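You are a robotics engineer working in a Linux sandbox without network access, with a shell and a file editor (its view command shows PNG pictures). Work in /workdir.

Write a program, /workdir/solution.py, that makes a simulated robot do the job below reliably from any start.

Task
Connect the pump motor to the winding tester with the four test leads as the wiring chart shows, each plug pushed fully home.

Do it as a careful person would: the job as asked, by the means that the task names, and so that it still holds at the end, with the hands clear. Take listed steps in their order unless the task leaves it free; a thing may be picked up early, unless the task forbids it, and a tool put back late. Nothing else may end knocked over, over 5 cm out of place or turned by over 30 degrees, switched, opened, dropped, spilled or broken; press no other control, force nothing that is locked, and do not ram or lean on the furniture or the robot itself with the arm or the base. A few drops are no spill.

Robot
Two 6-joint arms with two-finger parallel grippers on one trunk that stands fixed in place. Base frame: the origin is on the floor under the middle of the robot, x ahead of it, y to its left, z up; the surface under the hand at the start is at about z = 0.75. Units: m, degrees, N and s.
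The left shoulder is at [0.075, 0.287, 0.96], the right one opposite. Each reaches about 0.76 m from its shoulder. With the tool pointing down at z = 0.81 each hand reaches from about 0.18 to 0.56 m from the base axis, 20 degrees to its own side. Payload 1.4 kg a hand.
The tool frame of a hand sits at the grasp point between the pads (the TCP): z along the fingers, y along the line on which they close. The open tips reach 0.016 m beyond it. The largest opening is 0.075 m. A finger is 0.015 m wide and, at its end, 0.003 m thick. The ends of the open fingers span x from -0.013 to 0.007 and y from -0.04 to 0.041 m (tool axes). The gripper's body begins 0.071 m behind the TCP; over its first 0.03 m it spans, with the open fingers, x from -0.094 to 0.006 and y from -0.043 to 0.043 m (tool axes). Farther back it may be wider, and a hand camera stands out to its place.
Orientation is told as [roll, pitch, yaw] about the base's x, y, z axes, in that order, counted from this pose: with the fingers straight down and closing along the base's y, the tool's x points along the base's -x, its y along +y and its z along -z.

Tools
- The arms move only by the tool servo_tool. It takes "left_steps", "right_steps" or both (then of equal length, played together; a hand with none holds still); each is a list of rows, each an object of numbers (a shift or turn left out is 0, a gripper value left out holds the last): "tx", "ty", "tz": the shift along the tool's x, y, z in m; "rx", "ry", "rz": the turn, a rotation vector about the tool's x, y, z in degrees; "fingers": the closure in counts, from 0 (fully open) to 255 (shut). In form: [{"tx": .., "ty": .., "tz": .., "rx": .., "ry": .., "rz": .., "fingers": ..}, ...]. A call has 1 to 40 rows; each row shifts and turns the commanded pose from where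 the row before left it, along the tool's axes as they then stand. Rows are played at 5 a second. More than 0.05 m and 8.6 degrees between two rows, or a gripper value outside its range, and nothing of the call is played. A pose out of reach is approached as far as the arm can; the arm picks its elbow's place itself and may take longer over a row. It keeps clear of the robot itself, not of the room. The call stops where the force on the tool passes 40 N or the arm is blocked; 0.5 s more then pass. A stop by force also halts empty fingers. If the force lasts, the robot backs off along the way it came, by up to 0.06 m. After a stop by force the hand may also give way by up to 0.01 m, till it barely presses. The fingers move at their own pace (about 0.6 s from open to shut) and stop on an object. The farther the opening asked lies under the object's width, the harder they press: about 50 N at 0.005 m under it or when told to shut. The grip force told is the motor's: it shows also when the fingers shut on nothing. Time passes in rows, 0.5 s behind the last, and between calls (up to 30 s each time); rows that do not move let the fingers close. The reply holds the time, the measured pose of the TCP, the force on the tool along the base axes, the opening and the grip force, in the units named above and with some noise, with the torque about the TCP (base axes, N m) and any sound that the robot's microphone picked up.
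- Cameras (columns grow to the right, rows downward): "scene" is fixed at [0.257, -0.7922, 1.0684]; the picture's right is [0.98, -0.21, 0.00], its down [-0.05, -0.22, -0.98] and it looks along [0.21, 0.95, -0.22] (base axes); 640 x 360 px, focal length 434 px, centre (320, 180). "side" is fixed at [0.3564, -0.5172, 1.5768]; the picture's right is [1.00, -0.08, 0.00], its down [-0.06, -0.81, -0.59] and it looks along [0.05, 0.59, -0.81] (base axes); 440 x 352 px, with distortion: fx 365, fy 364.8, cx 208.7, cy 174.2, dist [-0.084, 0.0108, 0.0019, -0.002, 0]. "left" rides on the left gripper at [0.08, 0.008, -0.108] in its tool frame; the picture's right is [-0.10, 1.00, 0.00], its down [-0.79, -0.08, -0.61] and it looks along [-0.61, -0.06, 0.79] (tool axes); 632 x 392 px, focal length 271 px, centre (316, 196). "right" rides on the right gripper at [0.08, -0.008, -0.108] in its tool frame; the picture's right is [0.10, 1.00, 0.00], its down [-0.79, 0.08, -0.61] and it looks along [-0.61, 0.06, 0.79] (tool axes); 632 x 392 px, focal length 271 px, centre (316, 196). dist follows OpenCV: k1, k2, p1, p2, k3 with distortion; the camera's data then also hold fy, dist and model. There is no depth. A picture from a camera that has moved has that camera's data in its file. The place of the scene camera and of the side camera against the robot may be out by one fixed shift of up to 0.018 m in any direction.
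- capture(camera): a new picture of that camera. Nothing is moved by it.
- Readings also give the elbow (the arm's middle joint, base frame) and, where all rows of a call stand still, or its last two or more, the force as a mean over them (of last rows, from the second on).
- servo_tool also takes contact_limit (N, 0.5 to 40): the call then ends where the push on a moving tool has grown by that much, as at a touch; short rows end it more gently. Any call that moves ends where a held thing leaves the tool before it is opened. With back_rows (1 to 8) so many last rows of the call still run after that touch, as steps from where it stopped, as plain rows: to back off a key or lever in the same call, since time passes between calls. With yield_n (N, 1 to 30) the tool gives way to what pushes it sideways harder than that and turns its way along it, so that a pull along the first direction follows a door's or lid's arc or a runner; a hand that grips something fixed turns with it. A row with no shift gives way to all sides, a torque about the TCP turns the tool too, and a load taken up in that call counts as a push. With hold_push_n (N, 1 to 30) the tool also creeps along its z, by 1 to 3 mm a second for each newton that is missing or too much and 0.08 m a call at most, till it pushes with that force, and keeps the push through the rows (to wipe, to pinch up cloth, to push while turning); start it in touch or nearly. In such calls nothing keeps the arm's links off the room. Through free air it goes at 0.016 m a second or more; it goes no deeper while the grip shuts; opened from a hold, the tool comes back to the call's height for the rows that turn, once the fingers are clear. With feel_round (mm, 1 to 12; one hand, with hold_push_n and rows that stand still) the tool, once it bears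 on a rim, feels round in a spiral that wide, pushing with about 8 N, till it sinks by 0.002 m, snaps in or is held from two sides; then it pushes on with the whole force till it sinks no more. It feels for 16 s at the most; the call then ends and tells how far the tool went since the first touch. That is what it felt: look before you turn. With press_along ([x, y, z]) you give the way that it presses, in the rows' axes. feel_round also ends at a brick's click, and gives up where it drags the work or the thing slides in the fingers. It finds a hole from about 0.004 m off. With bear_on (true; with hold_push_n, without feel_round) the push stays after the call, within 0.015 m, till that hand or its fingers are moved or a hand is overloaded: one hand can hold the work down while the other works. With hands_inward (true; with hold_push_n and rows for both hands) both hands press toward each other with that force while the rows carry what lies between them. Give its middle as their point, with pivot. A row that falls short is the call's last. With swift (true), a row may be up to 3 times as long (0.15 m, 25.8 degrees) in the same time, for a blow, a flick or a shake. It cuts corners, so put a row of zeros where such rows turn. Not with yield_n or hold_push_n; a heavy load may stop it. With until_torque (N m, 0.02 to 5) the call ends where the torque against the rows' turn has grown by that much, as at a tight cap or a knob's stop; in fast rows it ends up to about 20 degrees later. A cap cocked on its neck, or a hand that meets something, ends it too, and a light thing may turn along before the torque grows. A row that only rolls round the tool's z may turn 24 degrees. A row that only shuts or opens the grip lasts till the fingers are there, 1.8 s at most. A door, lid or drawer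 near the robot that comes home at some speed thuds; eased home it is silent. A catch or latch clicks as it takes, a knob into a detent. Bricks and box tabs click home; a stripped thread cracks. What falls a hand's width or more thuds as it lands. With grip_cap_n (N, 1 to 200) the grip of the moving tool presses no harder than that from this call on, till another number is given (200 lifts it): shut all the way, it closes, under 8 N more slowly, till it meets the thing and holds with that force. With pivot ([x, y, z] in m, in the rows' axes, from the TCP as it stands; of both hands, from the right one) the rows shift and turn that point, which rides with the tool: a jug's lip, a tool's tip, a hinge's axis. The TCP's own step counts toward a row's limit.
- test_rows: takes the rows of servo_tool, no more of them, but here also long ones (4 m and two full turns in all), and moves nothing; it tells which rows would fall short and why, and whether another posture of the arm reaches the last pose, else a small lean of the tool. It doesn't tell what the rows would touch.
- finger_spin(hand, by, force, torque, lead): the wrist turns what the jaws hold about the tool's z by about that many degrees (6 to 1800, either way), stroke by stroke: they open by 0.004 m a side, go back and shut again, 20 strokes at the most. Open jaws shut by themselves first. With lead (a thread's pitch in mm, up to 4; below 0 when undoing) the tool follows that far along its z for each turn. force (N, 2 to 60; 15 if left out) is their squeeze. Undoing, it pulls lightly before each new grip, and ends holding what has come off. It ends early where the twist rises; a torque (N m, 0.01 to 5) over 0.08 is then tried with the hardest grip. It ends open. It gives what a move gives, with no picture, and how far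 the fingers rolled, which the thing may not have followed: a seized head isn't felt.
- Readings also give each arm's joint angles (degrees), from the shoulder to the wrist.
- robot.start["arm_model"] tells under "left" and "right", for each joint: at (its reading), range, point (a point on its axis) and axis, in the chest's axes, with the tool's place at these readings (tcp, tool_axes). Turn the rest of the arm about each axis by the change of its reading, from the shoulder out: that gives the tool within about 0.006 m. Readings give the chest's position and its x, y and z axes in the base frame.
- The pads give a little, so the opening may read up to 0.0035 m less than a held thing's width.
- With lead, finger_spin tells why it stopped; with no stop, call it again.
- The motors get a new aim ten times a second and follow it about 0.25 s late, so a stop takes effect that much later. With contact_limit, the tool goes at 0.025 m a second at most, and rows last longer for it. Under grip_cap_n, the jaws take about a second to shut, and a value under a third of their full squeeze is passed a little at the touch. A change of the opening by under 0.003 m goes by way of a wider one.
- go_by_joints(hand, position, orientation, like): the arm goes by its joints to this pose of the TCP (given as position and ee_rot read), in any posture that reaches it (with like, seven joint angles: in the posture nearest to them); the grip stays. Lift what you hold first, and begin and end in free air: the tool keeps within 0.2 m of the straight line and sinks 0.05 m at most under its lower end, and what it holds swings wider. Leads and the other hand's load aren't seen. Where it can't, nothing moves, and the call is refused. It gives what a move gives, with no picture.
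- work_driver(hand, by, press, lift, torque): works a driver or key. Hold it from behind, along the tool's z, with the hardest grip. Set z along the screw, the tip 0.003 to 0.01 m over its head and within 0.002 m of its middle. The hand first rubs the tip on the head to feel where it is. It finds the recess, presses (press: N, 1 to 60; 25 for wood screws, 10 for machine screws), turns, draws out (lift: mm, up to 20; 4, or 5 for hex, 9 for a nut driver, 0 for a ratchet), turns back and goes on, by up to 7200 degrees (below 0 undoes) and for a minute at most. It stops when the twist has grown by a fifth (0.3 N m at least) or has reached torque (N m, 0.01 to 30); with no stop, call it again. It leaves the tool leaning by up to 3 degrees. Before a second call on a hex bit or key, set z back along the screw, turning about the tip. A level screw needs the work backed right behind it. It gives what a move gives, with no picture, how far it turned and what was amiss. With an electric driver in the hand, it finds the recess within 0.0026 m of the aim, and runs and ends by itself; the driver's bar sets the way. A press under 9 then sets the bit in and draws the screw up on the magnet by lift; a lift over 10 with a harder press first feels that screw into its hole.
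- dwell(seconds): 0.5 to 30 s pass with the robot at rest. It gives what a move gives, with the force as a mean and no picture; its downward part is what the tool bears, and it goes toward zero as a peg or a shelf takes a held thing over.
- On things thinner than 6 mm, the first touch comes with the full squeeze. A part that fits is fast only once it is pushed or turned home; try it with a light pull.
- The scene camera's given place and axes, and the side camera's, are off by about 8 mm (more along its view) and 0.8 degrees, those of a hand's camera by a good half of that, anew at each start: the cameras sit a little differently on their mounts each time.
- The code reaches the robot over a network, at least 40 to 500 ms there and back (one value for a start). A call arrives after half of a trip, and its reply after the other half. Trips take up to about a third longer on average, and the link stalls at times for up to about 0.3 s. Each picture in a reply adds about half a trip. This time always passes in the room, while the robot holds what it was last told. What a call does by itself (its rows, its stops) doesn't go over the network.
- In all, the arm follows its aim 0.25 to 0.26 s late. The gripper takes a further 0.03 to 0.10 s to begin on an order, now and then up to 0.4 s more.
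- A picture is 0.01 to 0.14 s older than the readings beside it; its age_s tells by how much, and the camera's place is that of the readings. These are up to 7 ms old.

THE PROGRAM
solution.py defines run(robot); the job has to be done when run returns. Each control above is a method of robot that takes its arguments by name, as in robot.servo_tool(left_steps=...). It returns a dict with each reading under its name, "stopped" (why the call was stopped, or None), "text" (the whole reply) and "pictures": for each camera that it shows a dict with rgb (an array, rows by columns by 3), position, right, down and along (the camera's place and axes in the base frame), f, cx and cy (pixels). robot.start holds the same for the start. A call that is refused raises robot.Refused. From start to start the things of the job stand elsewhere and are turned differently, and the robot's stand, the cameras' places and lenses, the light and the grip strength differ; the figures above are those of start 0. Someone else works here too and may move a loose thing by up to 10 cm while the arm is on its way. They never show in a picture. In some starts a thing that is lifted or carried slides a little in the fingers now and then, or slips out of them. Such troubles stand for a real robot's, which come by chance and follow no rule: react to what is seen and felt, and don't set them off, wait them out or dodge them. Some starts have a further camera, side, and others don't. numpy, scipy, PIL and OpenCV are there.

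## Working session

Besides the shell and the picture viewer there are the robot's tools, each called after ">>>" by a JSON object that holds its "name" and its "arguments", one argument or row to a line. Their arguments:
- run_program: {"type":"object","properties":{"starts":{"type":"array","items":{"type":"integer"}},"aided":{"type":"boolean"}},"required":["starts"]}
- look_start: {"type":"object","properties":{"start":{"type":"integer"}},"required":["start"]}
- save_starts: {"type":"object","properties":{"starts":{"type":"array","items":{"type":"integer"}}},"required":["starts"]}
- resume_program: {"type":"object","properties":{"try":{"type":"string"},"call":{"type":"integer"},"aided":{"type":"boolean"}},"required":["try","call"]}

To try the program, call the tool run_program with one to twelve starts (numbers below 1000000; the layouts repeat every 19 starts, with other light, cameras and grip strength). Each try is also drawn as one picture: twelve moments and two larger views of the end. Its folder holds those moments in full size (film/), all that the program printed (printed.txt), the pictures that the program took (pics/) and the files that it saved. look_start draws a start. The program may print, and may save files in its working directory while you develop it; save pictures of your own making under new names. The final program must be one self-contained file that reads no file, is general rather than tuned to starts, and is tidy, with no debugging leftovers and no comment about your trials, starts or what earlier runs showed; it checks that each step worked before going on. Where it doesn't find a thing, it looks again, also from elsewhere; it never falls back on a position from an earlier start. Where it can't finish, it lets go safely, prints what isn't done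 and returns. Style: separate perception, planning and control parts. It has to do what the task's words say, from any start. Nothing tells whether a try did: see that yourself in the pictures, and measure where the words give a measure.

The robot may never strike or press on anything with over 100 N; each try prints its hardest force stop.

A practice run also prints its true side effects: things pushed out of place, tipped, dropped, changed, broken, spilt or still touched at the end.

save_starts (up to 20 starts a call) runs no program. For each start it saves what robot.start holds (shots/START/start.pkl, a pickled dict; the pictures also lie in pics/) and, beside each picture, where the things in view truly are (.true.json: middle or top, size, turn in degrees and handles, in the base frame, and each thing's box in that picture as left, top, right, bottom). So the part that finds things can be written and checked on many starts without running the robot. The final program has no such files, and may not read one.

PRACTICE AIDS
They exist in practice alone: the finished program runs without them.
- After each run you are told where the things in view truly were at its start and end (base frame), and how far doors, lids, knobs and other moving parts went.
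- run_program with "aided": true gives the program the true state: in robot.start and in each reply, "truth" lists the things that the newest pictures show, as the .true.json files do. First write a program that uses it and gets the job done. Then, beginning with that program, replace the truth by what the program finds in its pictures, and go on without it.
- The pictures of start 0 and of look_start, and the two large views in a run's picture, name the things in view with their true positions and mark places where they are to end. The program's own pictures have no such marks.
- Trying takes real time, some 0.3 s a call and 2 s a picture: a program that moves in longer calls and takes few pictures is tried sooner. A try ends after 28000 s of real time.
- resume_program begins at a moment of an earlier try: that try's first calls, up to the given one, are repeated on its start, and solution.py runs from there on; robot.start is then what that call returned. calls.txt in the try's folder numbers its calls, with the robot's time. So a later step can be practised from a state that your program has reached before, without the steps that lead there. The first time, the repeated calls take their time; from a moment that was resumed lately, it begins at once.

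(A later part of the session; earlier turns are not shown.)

```bash
cd /workdir && ls && wc -l parts/*.py && cat build.sh && nproc
```

```text
an.py
base.py
build.sh
e1.py
e2.py
e3.py
exp_base.py
fake.py
ink.pkl
kin.py
lab.py
mk.py
mkink.py
mont.py
obs.pkl
parts
parts_old1
pics
pk.py
runs
shots
sm.sh
solution.py
start0
t1.py
t10.py
t11.py
t12.py
t13.py
t14.py
t15.py
t16.py
t17.py
t18.py
t19.py
t2.py
t20.py
t21.py
t22.py
t23.py
t3.py
t4.py
t5.py
t6.py
t7.py
t8.py
t9.py
tm.pkl
tm2.py
tmpl.py
tr.py
viz
  137 parts/arms.py
   94 parts/calib.py
   60 parts/debug.py
   46 parts/facts.py
  174 parts/geo.py
   15 parts/ink.py
  335 parts/job.py
  132 parts/panel.py
   91 parts/picture.py
  291 parts/plan.py
  131 parts/plugs.py
 1506 total
#!/bin/sh
# usage: build.sh main-part...
cd /workdir; cat parts/geo.py parts/facts.py parts/ink.py parts/picture.py parts/panel.py parts/plugs.py parts/calib.py parts/plan.py parts/arms.py parts/job.py "$@" > solution.py
2
```

```bash
cd /workdir && cat parts/job.py
```

```text
Hold = namedtuple("Hold", "hand end pose")


class Job:
    """Finds the devices and the leads, and puts the plugs in one by one."""

    # Poses of the left hand (camera's side, tilt, x, y, z); the right hand takes their mirror images.
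    REST = (180, 0, 0.29, 0.34, 1.0)
    SURVEY = [(180, -8, 0.42, 0.14, 1.0), (125, 0, 0.43, 0.14, 0.94), (235, 0, 0.40, 0.16, 0.95),
              (180, -35, 0.46, 0.15, 0.93), (180, -55, 0.47, 0.16, 0.91)]
    WIDER_SURVEY = [(180, -8, 0.40, 0.28, 1.0), (150, -15, 0.36, 0.2, 1.0), (210, -15, 0.36, 0.2, 1.0)]
    LOOKOUTS = [(180, -4, 0.32, 0.13, 0.97), (180, 0, 0.33, 0.32, 0.97), (125, 0, 0.42, 0.16, 0.96),
                (250, 10, 0.42, 0.2, 0.98), (180, -8, 0.41, 0.14, 1.0)]

    def __init__(self, robot):
        self.arms = Arms(robot)
        self.calibration, self.room = self.arms.calibration, self.arms.room
        self.panels = {name: Panel(name) for name in SOCKETS}
        self.layout = self.hold = None
        self.setbacks = Counter()

    # ---- Looking

    def look_with_both(self, pose):
        self.arms.travel({hand: mirrored(hand, *pose) for hand in HANDS}, gap=FULL_GAP)
        return {hand: self.arms.look(hand) for hand in HANDS}

    def sight_plate(self, hand, picture, name, reach):
        """Measures a plate in a picture for the calibration; returns the measurement, or None."""
        panel = self.panels[name]
        if name in self.calibration.places:
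            guess, score = panel.search(picture, self.calibration.device(name), (reach, reach), range(-8, 9, 4))
        else:
            guess = frame(np.eye(3), [0.55, 0.0, TABLE + PLATE_HEIGHT[name]])
            guess, score = panel.search(picture, guess, (0.12, 0.42), range(-24, 25, 4))
        found = panel.align(picture, guess) if score > 0.42 else None
        trace("plate", hand, name, score, found and found[2])
        if found and found[2] > 0.86:
            self.calibration.add_plate(hand, self.arms.joints(hand), name, *found[:2])
            return found[:2]
        return None

    def survey(self):
        """Finds both devices and calibrates the arms on them."""
        pictures = []
        for pose in self.SURVEY + self.WIDER_SURVEY:
            if pose in self.WIDER_SURVEY and len(self.calibration.places) == len(SOCKETS):
                break
            pictures.append(self.look_with_both(pose))
            for hand, name in itertools.product(HANDS, SOCKETS):
                self.sight_plate(hand, pictures[-1][hand], name, 0.04)
            self.calibration.fit()
        pictures.append(self.look_with_both(self.LOOKOUTS[0]))
        for hand in HANDS:
            tips = find_fingertips([pair[hand] for pair in pictures], self.calibration.mounts[hand])
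            if tips:
                self.calibration.add_tips(hand, *tips)
        self.calibration.fit()
        trace("survey", self.calibration.places, self.calibration.arms, list(self.calibration.tips))
        return len(self.calibration.places) == len(SOCKETS)

    def anchored_look(self, hand, device):
        """A picture whose camera is placed by the plate in it, if the plate can be made out."""
        picture = self.arms.look(hand)
        plate = self.calibration.device(device)
        expected = inverse(picture.pose) @ plate
        found = self.panels[device].align(picture, plate)
        trace("plate", hand, device, found and found[2])
        if found and found[2] > 0.86:
            in_camera, information, _ = found
            self.calibration.add_plate(hand, self.arms.joints(hand), device, in_camera, information)
            prior = np.diag(1 / np.array([0.003, 0.003, 0.003, 0.01, 0.01, 0.01]) ** 2)
            change = np.linalg.solve(information + prior, information @ untwist(inverse(expected) @ in_camera))
            picture.pose = plate @ inverse(expected @ twist(change))
            trace("anchor", hand, change)
        return picture

    def read_table(self, pictures):
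        """The loose plugs and the cables that these pictures show."""
        plugs = {colour: [] for colour in WIRING}
        for colour, own in plugs.items():
            found = [f for picture in pictures for f in find_plugs(picture, colour, (0.18, -0.5), (0.62, 0.5))]
            for plug, score in sorted(found, key=lambda f: -f[1]):
                middle = plug_middle(plug)
                free = all(box_distance(middle, *box) > 0.003 for box in self.room.boxes(None))
                if free and score > 0.9 and all(np.linalg.norm(middle - plug_middle(known)) > 0.014 for known in own):
                    own.append(plug)
                    trace("loose", colour, plug[:3, 3], azimuth(plug[:3, 2]), score)
        cables = {colour: np.vstack([find_cables(picture, colour, own) for picture in pictures])
                  for colour, own in plugs.items()}
        return Layout(plugs, cables)

    def next_step(self):
        """Looks over the table, from more places if need be, until there is a plug to work on."""
        pictures = []
        for pose in self.LOOKOUTS:
            pictures += self.look_with_both(pose).values()
            self.layout = self.read_table(pictures)
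            for end in sorted(self.open_ends(), key=lambda end: self.setbacks[end] // 2):
                step = plan_step(self.room, self.layout, end, self.setbacks)
                if step:
                    trace("STEP", step.cost, step.end, step.hand, step.plug[:3, 3], step.spot is not None and (step.spot[:3, 3], azimuth(step.spot[:3, 2])))
                    return step
        return None

    def open_ends(self):
        return [end for end in ENDS if end not in self.room.plugged]

    def find_again(self, hand, colour, plug):
        place = plug_middle(plug)
        found = [f for f, _ in find_plugs(self.arms.look(hand), colour, place - 0.06, place + 0.06)]
        if not found:
            raise Setback("the plug is not where it was")
        return min(found, key=lambda f: np.linalg.norm(plug_middle(f) - place))

    def check_hold(self):
        """Sees how the plug sits in the fingers now."""
        hand, end, pose = self.hold
        if not self.arms.holds(hand):
            raise Setback("the plug has slipped out")
        tool = self.arms.tool(hand)
        picture = self.arms.look(hand)
        plug, [(visible, agreement)] = fit_plug([picture], end[0], tool @ pose, [0.0012, 0.002, 0.006, 0.1, 0.04, 0.1])
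        trace("hold", self.arms.gap(hand), untwist(inverse(tool @ pose) @ plug), visible, agreement)
        overlay([picture], plug)
        if visible > 0.4 and agreement > 0.5:
            self.hold = Hold(hand, end, inverse(tool) @ plug)

    def watch_plug(self, expected):
        """Where the other hand's camera sees the held plug, or None if it has no good view of it."""
        hand, (colour, device), _ = self.hold
        picture = self.anchored_look(OTHER[hand], device)
        plug, [(visible, agreement)] = fit_plug([picture], colour, expected, [0.0012, 0.005, 0.003, 0.06, 0.015, 0.05])
        trace("watch", untwist(inverse(expected) @ plug), visible, agreement, "tip", apply(plug, PIN * Z) - self.room.socket(colour, device), plug[:3, 2])
        overlay([picture], plug)
        return plug if visible > 0.08 and agreement > 0.6 else None

    def plug_height(self, picture, end):
        """How far a plug stands out of its socket: infinite if it is not there, None if the view is blocked."""
        socket = self.room.socket(*end)
        plug, [(visible, agreement)] = fit_plug([picture], end[0], standing_plug(socket, 0.0),
                                                [0.0008, 0.0008, 0.006, 0.05, 0.05, 0.3])
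        trace("seat", end, plug[:3, 3] - socket, plug[:3, 2], visible, agreement)
        overlay([picture], plug)
        if visible < 0.5:
            return None
        return plug[2, 3] - socket[2] if agreement > 0.55 else np.inf

    # ---- Handling

    def pick(self, step):
        """Grips a lying plug and lifts it."""
        arms, hand, plug = self.arms, step.hand, step.plug

        def choose():
            if step.spot is None:
                cost, tools, in_hand = direct_grasps(self.room, hand, plug)
            else:
                cost, tools, in_hand = carrying_grasps(self.room, hand, plug)
                cost += np.minimum(laying_costs(self.room, hand, in_hand, step.spot[None])[:, 0], 5)
            index = best(cost)
            if index is None:
                raise Setback("the plug cannot be gripped")
            return tools[index], in_hand[index]

        arms.travel({OTHER[hand]: mirrored(OTHER[hand], *self.REST)})
        tool, in_hand = choose()
        for _ in range(3):
            arms.travel({hand: shifted(tool, 0.035 * Z)}, gap=PICK_GAP)
            plug = self.find_again(hand, step.end[0], plug)
            before, (tool, in_hand) = tool, choose()
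            trace("hover", plug[:3, 3], azimuth(plug[:3, 2]), (tool - before)[:3, 3])
            if np.abs(tool - before)[:3, 3].max() < 0.015 and np.abs(tool - before).max() < 0.2:
                break
        else:
            raise Setback("the plug does not stay put")
        arms.settle(hand, shifted(tool, 0.018 * Z))
        height = arms.lower(hand, tool, 0.008)
        trace("touch", height, (arms.tool(hand) - tool)[:3, 3])
        if height is not None and height > 0.007:
            raise Setback("a finger came down on something")
        if height is not None:
            corners = finger_sections(PICK_GAP)[:, :2].reshape(-1, 3)
            self.calibration.add_touch(hand, arms.joints(hand), corners[apply(arms.tool(hand), corners)[:, 2].argmin()])
            arms.nudge(hand, 0.001 * Z)
        arms.grip(hand, 0.0)
        if not 0.011 < arms.gap(hand) < 0.0165:
            arms.grip(hand, PICK_GAP)
            raise Setback("the grip is not on the plug")
        self.hold = Hold(hand, step.end, in_hand)
        arms.nudge(hand, 0.05 * Z)
        self.check_hold()

    def lay_down(self, spot=None):
        """Lays the held plug on the table, in this place if the hand can reach it."""
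        arms, (hand, end, in_hand) = self.arms, self.hold
        costs, spots = plan_spots(self.room, self.layout, end, arms.tool(hand) @ in_hand)
        if spot is not None:
            costs, spots = np.r_[0.0, costs], np.concatenate([[spot], spots])
        index = best(costs + laying_costs(self.room, hand, in_hand, spots))
        if index is None:
            raise Setback("there is no place to lay the plug")
        tool = spots[index] @ inverse(in_hand)
        arms.travel({hand: shifted(tool, 0.04 * Z)}, step=0.025)
        arms.line(hand, shifted(tool, 0.014 * Z))
        height = arms.lower(hand, tool, 0.008)
        trace("laid", height)
        arms.grip(hand, PICK_GAP)
        self.hold = None
        arms.nudge(hand, 0.05 * Z)

    def aim(self, toward):
        """Brings the pin just over its hole, by what the other hand's camera sees."""
        arms, (hand, end, in_hand) = self.arms, self.hold
        socket = self.room.socket(*end)
        error = np.eye(4)
        arms.settle(hand, upright(in_hand, socket + (PIN + HOVER) * Z, toward))
        for attempt in range(3):
            plug = self.watch_plug(error @ arms.tool(hand) @ in_hand)
            if plug is not None:
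                error = plug @ inverse(arms.tool(hand) @ in_hand)
                self.calibration.add_sighting(hand, arms.joints(hand), in_hand[:3, 3], end[1],
                                              apply(inverse(self.calibration.device(end[1])), plug[:3, 3]))
            if attempt and (plug is None or np.linalg.norm((apply(plug, PIN * Z) - socket)[:2]) < 0.0013):
                break
            arms.settle(hand, inverse(error) @ upright(in_hand, socket + (PIN + 0.002) * Z, toward))

    def insert(self):
        """Puts the held plug in its socket and lets go of it."""
        arms, (hand, end, _) = self.arms, self.hold
        watcher = OTHER[hand]

        def plan():
            cost, toward = plan_insertion(self.room, hand, self.hold.pose, end)
            if not np.isfinite(cost):
                raise Setback("the plug sits badly in the fingers")
            return toward, upright(self.hold.pose, self.room.socket(*end), toward)

        toward, home = plan()
        arms.travel({hand: standoff(home)}, step=0.025)
        view = plan_view(self.room, watcher, self.room.socket(*end), toward + 110 * SIDE[watcher],
                         (self.calibration.joints(hand, shifted(home, PIN * Z))[0], HELD_GAP))
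        if view is not None:
            arms.travel({watcher: view}, gap=SHUT_GAP)
        for feel in (4, 5, 7):
            self.check_hold()
            toward, home = plan()
            self.aim(toward)
            start = arms.tool(hand)
            snapped = arms.press(hand, 20, feel)
            trace("pushed", snapped, (arms.tool(hand) - start)[:3, 3])
            if not snapped and start[2, 3] - arms.tool(hand)[2, 3] > 0.011:
                snapped = arms.press(hand, 28, 1)
                trace("pushed", snapped, (arms.tool(hand) - start)[:3, 3])
            if snapped:
                break
            arms.line(hand, shifted(start, 0.006 * Z))
            self.calibration.fit()
        else:
            arms.line(hand, standoff(home))
            raise Setback("the plug does not go in")
        arms.grip(hand, FREE_GAP)
        self.hold = None
        self.room.plugged.add(end)
        arms.nudge(hand, -0.035 * heading(toward))
        arms.nudge(hand, 0.04 * Z - 0.04 * heading(toward))
        self.plug_height(self.anchored_look(watcher, end[1]), end)
        self.calibration.fit()

    def withdraw(self):
        """Lays down what a hand still holds and takes both hands back to their own sides."""
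        arms = self.arms
        if self.hold:
            hand = self.hold.hand
            arms.travel({OTHER[hand]: mirrored(OTHER[hand], *self.REST)})
            if arms.holds(hand):
                self.lay_down()
            self.hold = None
        for hand in sorted(HANDS, key=lambda hand: -SIDE[hand] * arms.tool(hand)[1, 3]):
            if arms.tool(hand)[2, 3] < TABLE + 0.03:
                arms.nudge(hand, 0.05 * Z)
            arms.travel({hand: mirrored(hand, *self.REST)})

    def inspect(self):
        """Looks at all plugs that were put in, and takes back those that are not home any more."""
        for device, hand in (("motor", "left"), ("tester", "right")):
            unsure = [end for end in ENDS if end[1] == device and end in self.room.plugged]
            for around in (180, 140, 220):
                view = unsure and plan_view(self.room, hand, self.calibration.device(device)[:3, 3], around,
                                            self.arms.state(OTHER[hand]))
                if unsure and view is not None:
                    self.arms.travel({hand: view}, gap=SHUT_GAP)
                    picture = self.anchored_look(hand, device)
                    heights = {end: self.plug_height(picture, end) for end in unsure}
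                    unsure = [end for end, height in heights.items() if height is None or height > 0.0025]
            self.room.plugged -= set(unsure)
            self.arms.travel({hand: mirrored(hand, *self.REST)})

    def work(self):
        """Goes on until all plugs are home or nothing more can be done."""
        for _ in range(30):
            step = None
            try:
                self.withdraw()
                if not self.open_ends():
                    self.inspect()
                    if not self.open_ends():
                        return
                step = self.next_step()
                if step is None:
                    return
                self.pick(step)
                if step.spot is None:
                    self.insert()
                else:
                    self.lay_down(step.spot)
            except (Setback, self.arms.robot.Refused) as setback:
                trace("SETBACK", setback)
                if step:
                    self.setbacks[step.end] += 1
                    self.setbacks[step.end, step.hand, step.spot is not None] += 1


def run(robot):
    job = Job(robot)
    try:
        if job.survey():
            job.work()
        job.withdraw()
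    except (Setback, robot.Refused) as setback:
        print("Gave up:", setback)
    for colour, device in job.open_ends():
        print(f"Not done: the {colour} lead is not plugged into {WIRING[colour][device]} on the {device}.")
```

```bash
cd /workdir && cat parts/arms.py parts/debug.py parts/facts.py
```

```text
# ======================================================================================
# Control
# ======================================================================================

class Setback(Exception):
    """A step did not work; the job goes on from a fresh look."""


def reported_pose(reading, hand):
    rot = Rotation.from_euler("xyz", reading[hand + "_ee_rot"], degrees=True).as_matrix()
    return frame(rot @ np.diag([-1.0, 1.0, -1.0]), reading[hand + "_position"])


class Arms:
    """Moves the hands to true poses and takes their cameras' pictures."""

    def __init__(self, robot):
        self.robot, self.reading = robot, robot.start
        chest = np.array(robot.start["chest position"])
        self.kinematics = {hand: Kinematics(robot.start["arm_model"][hand], chest, SIDE[hand]) for hand in HANDS}
        mounts = {hand: inverse(reported_pose(robot.start, hand)) @ camera_pose(robot.start["pictures"][hand])
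                  for hand in HANDS}
        self.calibration = Calibration(self.kinematics, mounts)
        self.room = Room(self.calibration)

    def joints(self, hand):
        return self.kinematics[hand].solve(reported_pose(self.reading, hand))[0]

    def tool(self, hand):
        return self.calibration.tool(hand, self.joints(hand))

    def gap(self, hand):
        return float(self.reading[hand + "_finger_gap"])

    def state(self, hand):
        return self.joints(hand), self.gap(hand)

    def play(self, rows, **options):
        """Plays rows for one or both hands; tells whether they ran to their end."""
        count = max(map(len, rows.values()))
        for first in range(0, count, 40):
            steps = {hand + "_steps": (own + [{"tx": 0.0}] * count)[first:min(first + 40, count)]
                     for hand, own in rows.items()}
            self.reading = self.robot.servo_tool(**steps, **options)
            if self.reading["stopped"]:
                return False
        return True

    def rows(self, hand, path):
        """The rows that lead the hand from where it is through these joint readings."""
        poses = self.kinematics[hand].forward(np.vstack([self.joints(hand), path]))
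        steps = untwist(inverse(poses[:-1]) @ poses[1:]) * np.r_[[1.0] * 3, [180 / np.pi] * 3]
        return [dict(zip(("tx", "ty", "tz", "rx", "ry", "rz"), map(float, step))) for step in steps]

    def line(self, hand, goal, step=0.02, **options):
        """Moves the tool straight to a pose."""
        path, margin = self.calibration.joints(hand, straight_line(self.tool(hand), goal, step, 6.0))
        if margin.min() < -3.0:
            raise Setback("a pose is out of reach")
        return self.play({hand: self.rows(hand, path)}, **options)

    def settle(self, hand, goal):
        """Moves straight to a pose and makes up for what the soft joints leave short."""
        for _ in range(3):
            if not self.line(hand, goal):
                raise Setback("the hand was stopped")
            if np.linalg.norm((self.tool(hand) - goal)[:3, 3] * [1, 1, 0.4]) < 0.0013:
                break

    def nudge(self, hand, shift):
        """Shifts the tool straight, as far as the arm can."""
        path, margin = self.calibration.joints(hand, straight_line(self.tool(hand), shifted(self.tool(hand), shift), 0.015))
        path = path[np.minimum.accumulate(margin) > -3.0]
        return len(path) > 0 and self.play({hand: self.rows(hand, path)})

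    def lower(self, hand, goal, beyond):
        """Feels its way down to a pose and at most `beyond` it; tells how high over the pose it met something.
        The joints' friction can feel like a touch, so a stop that comes early is tried again."""
        for _ in range(4):
            before = self.tool(hand)[2, 3]
            touched = not self.line(hand, shifted(goal, -beyond * Z), 0.004, contact_limit=5)
            height = self.tool(hand)[2, 3]
            if not touched or height < goal[2, 3] + 0.004 or before - height < 0.001:
                break
        return height - goal[2, 3] if touched else None

    def press(self, hand, force, feel):
        """Pushes down, feeling round for a hole; tells whether something snapped in."""
        down = [float(v) for v in -self.tool(hand)[2, :3]]
        self.play({hand: [{"tx": 0.0}] * 3}, hold_push_n=force, feel_round=feel, press_along=down)
        return "snap" in str(self.reading.get("heard"))

    def way(self, hand, goal, step):
        """Rows along a clear route to a pose."""
        target, margin = self.calibration.joints(hand, goal)
        waypoints = margin > -2 and self.room.route(hand, self.joints(hand), target, self.gap(hand),
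                                                    self.state(OTHER[hand]))
        if not waypoints:
            raise Setback("there is no clear way")
        path = []
        for a, b in zip([self.joints(hand)] + waypoints, waypoints):
            poses = self.kinematics[hand].forward(np.linspace(a, b, 21))
            speed = 20 * untwist(inverse(poses[:-1]) @ poses[1:])
            count = max(np.linalg.norm(speed[:, :3], axis=1).max() / step,
                        np.linalg.norm(speed[:, 3:], axis=1).max() / np.radians(min(8.0, 240 * step)))
            path += list(np.linspace(a, b, 2 + int(count))[1:])
        return self.rows(hand, np.array(path))

    def travel(self, goals, step=0.035, gap=None):
        """Moves one or both hands to poses along clear routes, opening the fingers to `gap`."""
        rows = {hand: self.way(hand, goal, step) for hand, goal in goals.items()
                if np.abs(self.tool(hand) - goal).max() > 0.006 or gap is not None and abs(self.gap(hand) - gap) > 0.003}
        for own in rows.values():
            own[0].update({} if gap is None else {"fingers": closure(gap)})
        if rows and not self.play(rows):
            raise Setback("the hand was stopped on its way")
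        if any(np.linalg.norm((self.tool(hand) - goal)[:3, 3]) > 0.02 for hand, goal in goals.items()):
            raise Setback("the hand fell short")

    def grip(self, hand, gap):
        self.play({hand: [{"fingers": closure(gap)}]})

    def holds(self, hand):
        return self.gap(hand) > 0.003 and self.reading[hand + "_finger_force"] > 15

    def look(self, hand):
        data = self.robot.capture(camera=hand)["pictures"][hand]
        picture = Picture(data, self.tool(hand) @ self.calibration.mount(hand))
        picture.cover([apply(self.tool(hand), hull) for hull in hand_hulls(self.gap(hand))], 3)
        picture.cover([apply(self.tool(OTHER[hand]), hull) for hull in hand_hulls(self.gap(OTHER[hand]))], 4)
        return picture


def closure(gap):
    return float(np.clip(round(255 * (1 - gap / FULL_GAP)), 0, 255))


import pickle, time, traceback
np.set_printoptions(precision=4, suppress=True, linewidth=220)
DBG = {"n": 0, "log": None, "calls": [], "img": 0, "t0": time.time()}


def trace(*a):
    if DBG["log"] is None: DBG["log"] = open("trace.txt", "w")
    print("[%d]" % DBG["n"], *[np.round(v, 4) if isinstance(v, float) else str(v).replace("\n", "") for v in a], file=DBG["log"], flush=True)


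def overlay(pictures, plug):
    ims = []
    for p in pictures:
        c = np.clip(p.project(plug_middle(plug)), [70, 70], p.size - 70).astype(int)
        im = p.rgb.copy(); im[~p.free] = im[~p.free] * 0.85 + [25, 0, 25]
        im = cv2.resize(im[c[1] - 70:c[1] + 70, c[0] - 70:c[0] + 70], None, fx=3, fy=3, interpolation=cv2.INTER_CUBIC)
        for hull in PLUG_HULLS[:2] + [prism(0.002, 8, PIN, 0)]:
            uv = (p.project(apply(plug, hull)) - c + 70) * 3 + 1
            cv2.polylines(im, [cv2.convexHull(np.int32(uv * 8))], True, (255, 0, 255), 1, cv2.LINE_8, 3)
        ims.append(im)
    DBG["img"] += 1
    cv2.imwrite("ov_%03d_%d.jpg" % (DBG["n"], DBG["img"]), np.clip(np.hstack(ims)[..., ::-1], 0, 255).astype(np.uint8))


class Spy:
    def __init__(s, robot):
        s.robot = robot; s.start = robot.start; s.Refused = robot.Refused
        DBG["calls"].append(("start", {}, {k: v for k, v in robot.start.items()}))

    def __getattr__(s, name):
        def call(**k):
            r = getattr(s.robot, name)(**k); DBG["n"] += 1
            DBG["calls"].append((name, k, {a: ({c: {x: y for x, y in p.items() if x != "rgb"} for c, p in v.items()} if a == "pictures" else v) for a, v in r.items()}))
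            if name == "servo_tool":
                hs = [h for h in HANDS if h + "_steps" in k]
                extra = [l for l in r["text"].split("\n") if not l.startswith(("left", "right", "chest", "clock", "stopped"))]
                trace("  servo", hs, len(k[hs[0] + "_steps"]), {a: b for a, b in k.items() if "steps" not in a and a != "press_along"} or "", "t", r["clock"], [(r[h + "_position"], r[h + "_wrist_force"], r[h + "_finger_gap"]) for h in hs], (r["stopped"] or "")[:100], extra or "")
            elif "truth" in r:
                now = {(t["name"][0], tuple(t["centre"]), t["yaw"], t["tilt"]) for t in r["truth"] if t["name"].endswith("plug")}
                trace("  capture", k["camera"], sorted(now - DBG.setdefault("seen", set()))); DBG["seen"] |= now
            else:
                trace("  " + name, k)
            return r
        return call


plain_run = run


def run(robot):
    robot = Spy(robot)
    try:
        plain_run(robot)
    except Exception:
        trace("CRASH", traceback.format_exc()); print("CRASH")
    finally:
        trace("END", time.time() - DBG["t0"], time.process_time())
        pickle.dump(DBG["calls"], open("calls.pkl", "wb"))


# ======================================================================================
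# The job and the things it is done with
# ======================================================================================

TABLE = 0.75
SOCKETS = {"motor": ("Z2", "PE", "U1", "U2"), "tester": ("MAIN", "AUX", "COM", "EARTH")}
SOCKET_Y = (0.06, 0.02, -0.02, -0.06)
WIRING = {"red": {"motor": "U1", "tester": "MAIN"}, "blue": {"motor": "Z2", "tester": "AUX"},
          "yellow": {"motor": "U2", "tester": "COM"}, "green": {"motor": "PE", "tester": "EARTH"}}
HUES = {"red": (340, 375), "yellow": (36, 62), "green": (115, 168), "blue": (212, 245)}
PLATE_HEIGHT = {"motor": 0.0478, "tester": 0.054}
SEAT_HEIGHT = {"motor": 0.001, "tester": 0.003}

# A plug's frame lies in the middle of its body's front face, with z along the pin.
PIN, BODY, RELIEF = 0.015, 0.033, 0.010
LYING = TABLE + 0.0065

# Sections of a finger in the tool's frame: z, back x, front x, thickness.
FINGER = np.array([[0.0165, -0.003, 0.006, 0.003], [0.010, -0.013, 0.006, 0.004], [-0.013, -0.031, 0.006, 0.0065],
                   [-0.050, -0.060, 0.008, 0.022], [-0.071, -0.094, 0.008, 0.022]])
FINGERTIP = np.array([0.0058, 0.0015, 0.016])
FULL_GAP = 0.075


def finger_sections(gap):
    """The corners of both fingers' sections, indexed by finger, section and corner."""
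    return np.array([[[[x, side * (gap / 2 + y), z] for x in (back, front) for y in (0, thickness)]
                      for z, back, front, thickness in FINGER] for side in (-1, 1)])


def hand_hulls(gap):
    """Convex pieces of a gripper in the tool's frame."""
    pieces = [finger[part].reshape(-1, 3) for finger in finger_sections(gap) for part in (np.s_[:3], np.s_[2:])]
    return pieces + [box_corners((-0.094, -0.05, -0.10), (0.008, 0.05, -0.062))]


# Boxes (low and high corner) in the frame of each device's plate, and in the base frame.
DEVICE_BOXES = {
    "motor": [((-0.041, -0.09, -0.1), (0.024, 0.09, 0.0)), ((-0.068, -0.112, -0.1), (0.1, 0.112, -0.041)),
              ((0.026, -0.105, -0.1), (0.095, 0.1, 0.03))],
    "tester": [((-0.046, -0.096, -0.1), (0.068, 0.096, 0.0)), ((-0.04, -0.115, -0.1), (0.06, 0.115, -0.047)),
               ((0.028, -0.096, -0.1), (0.068, 0.096, 0.038))]}
CHART_BOX = ((0.1, -1.0, -0.1), (1.0, 1.0, 0.4))
STAND_BOX = ((-0.3, -0.5, 0.0), (0.165, 0.5, 0.865))
```

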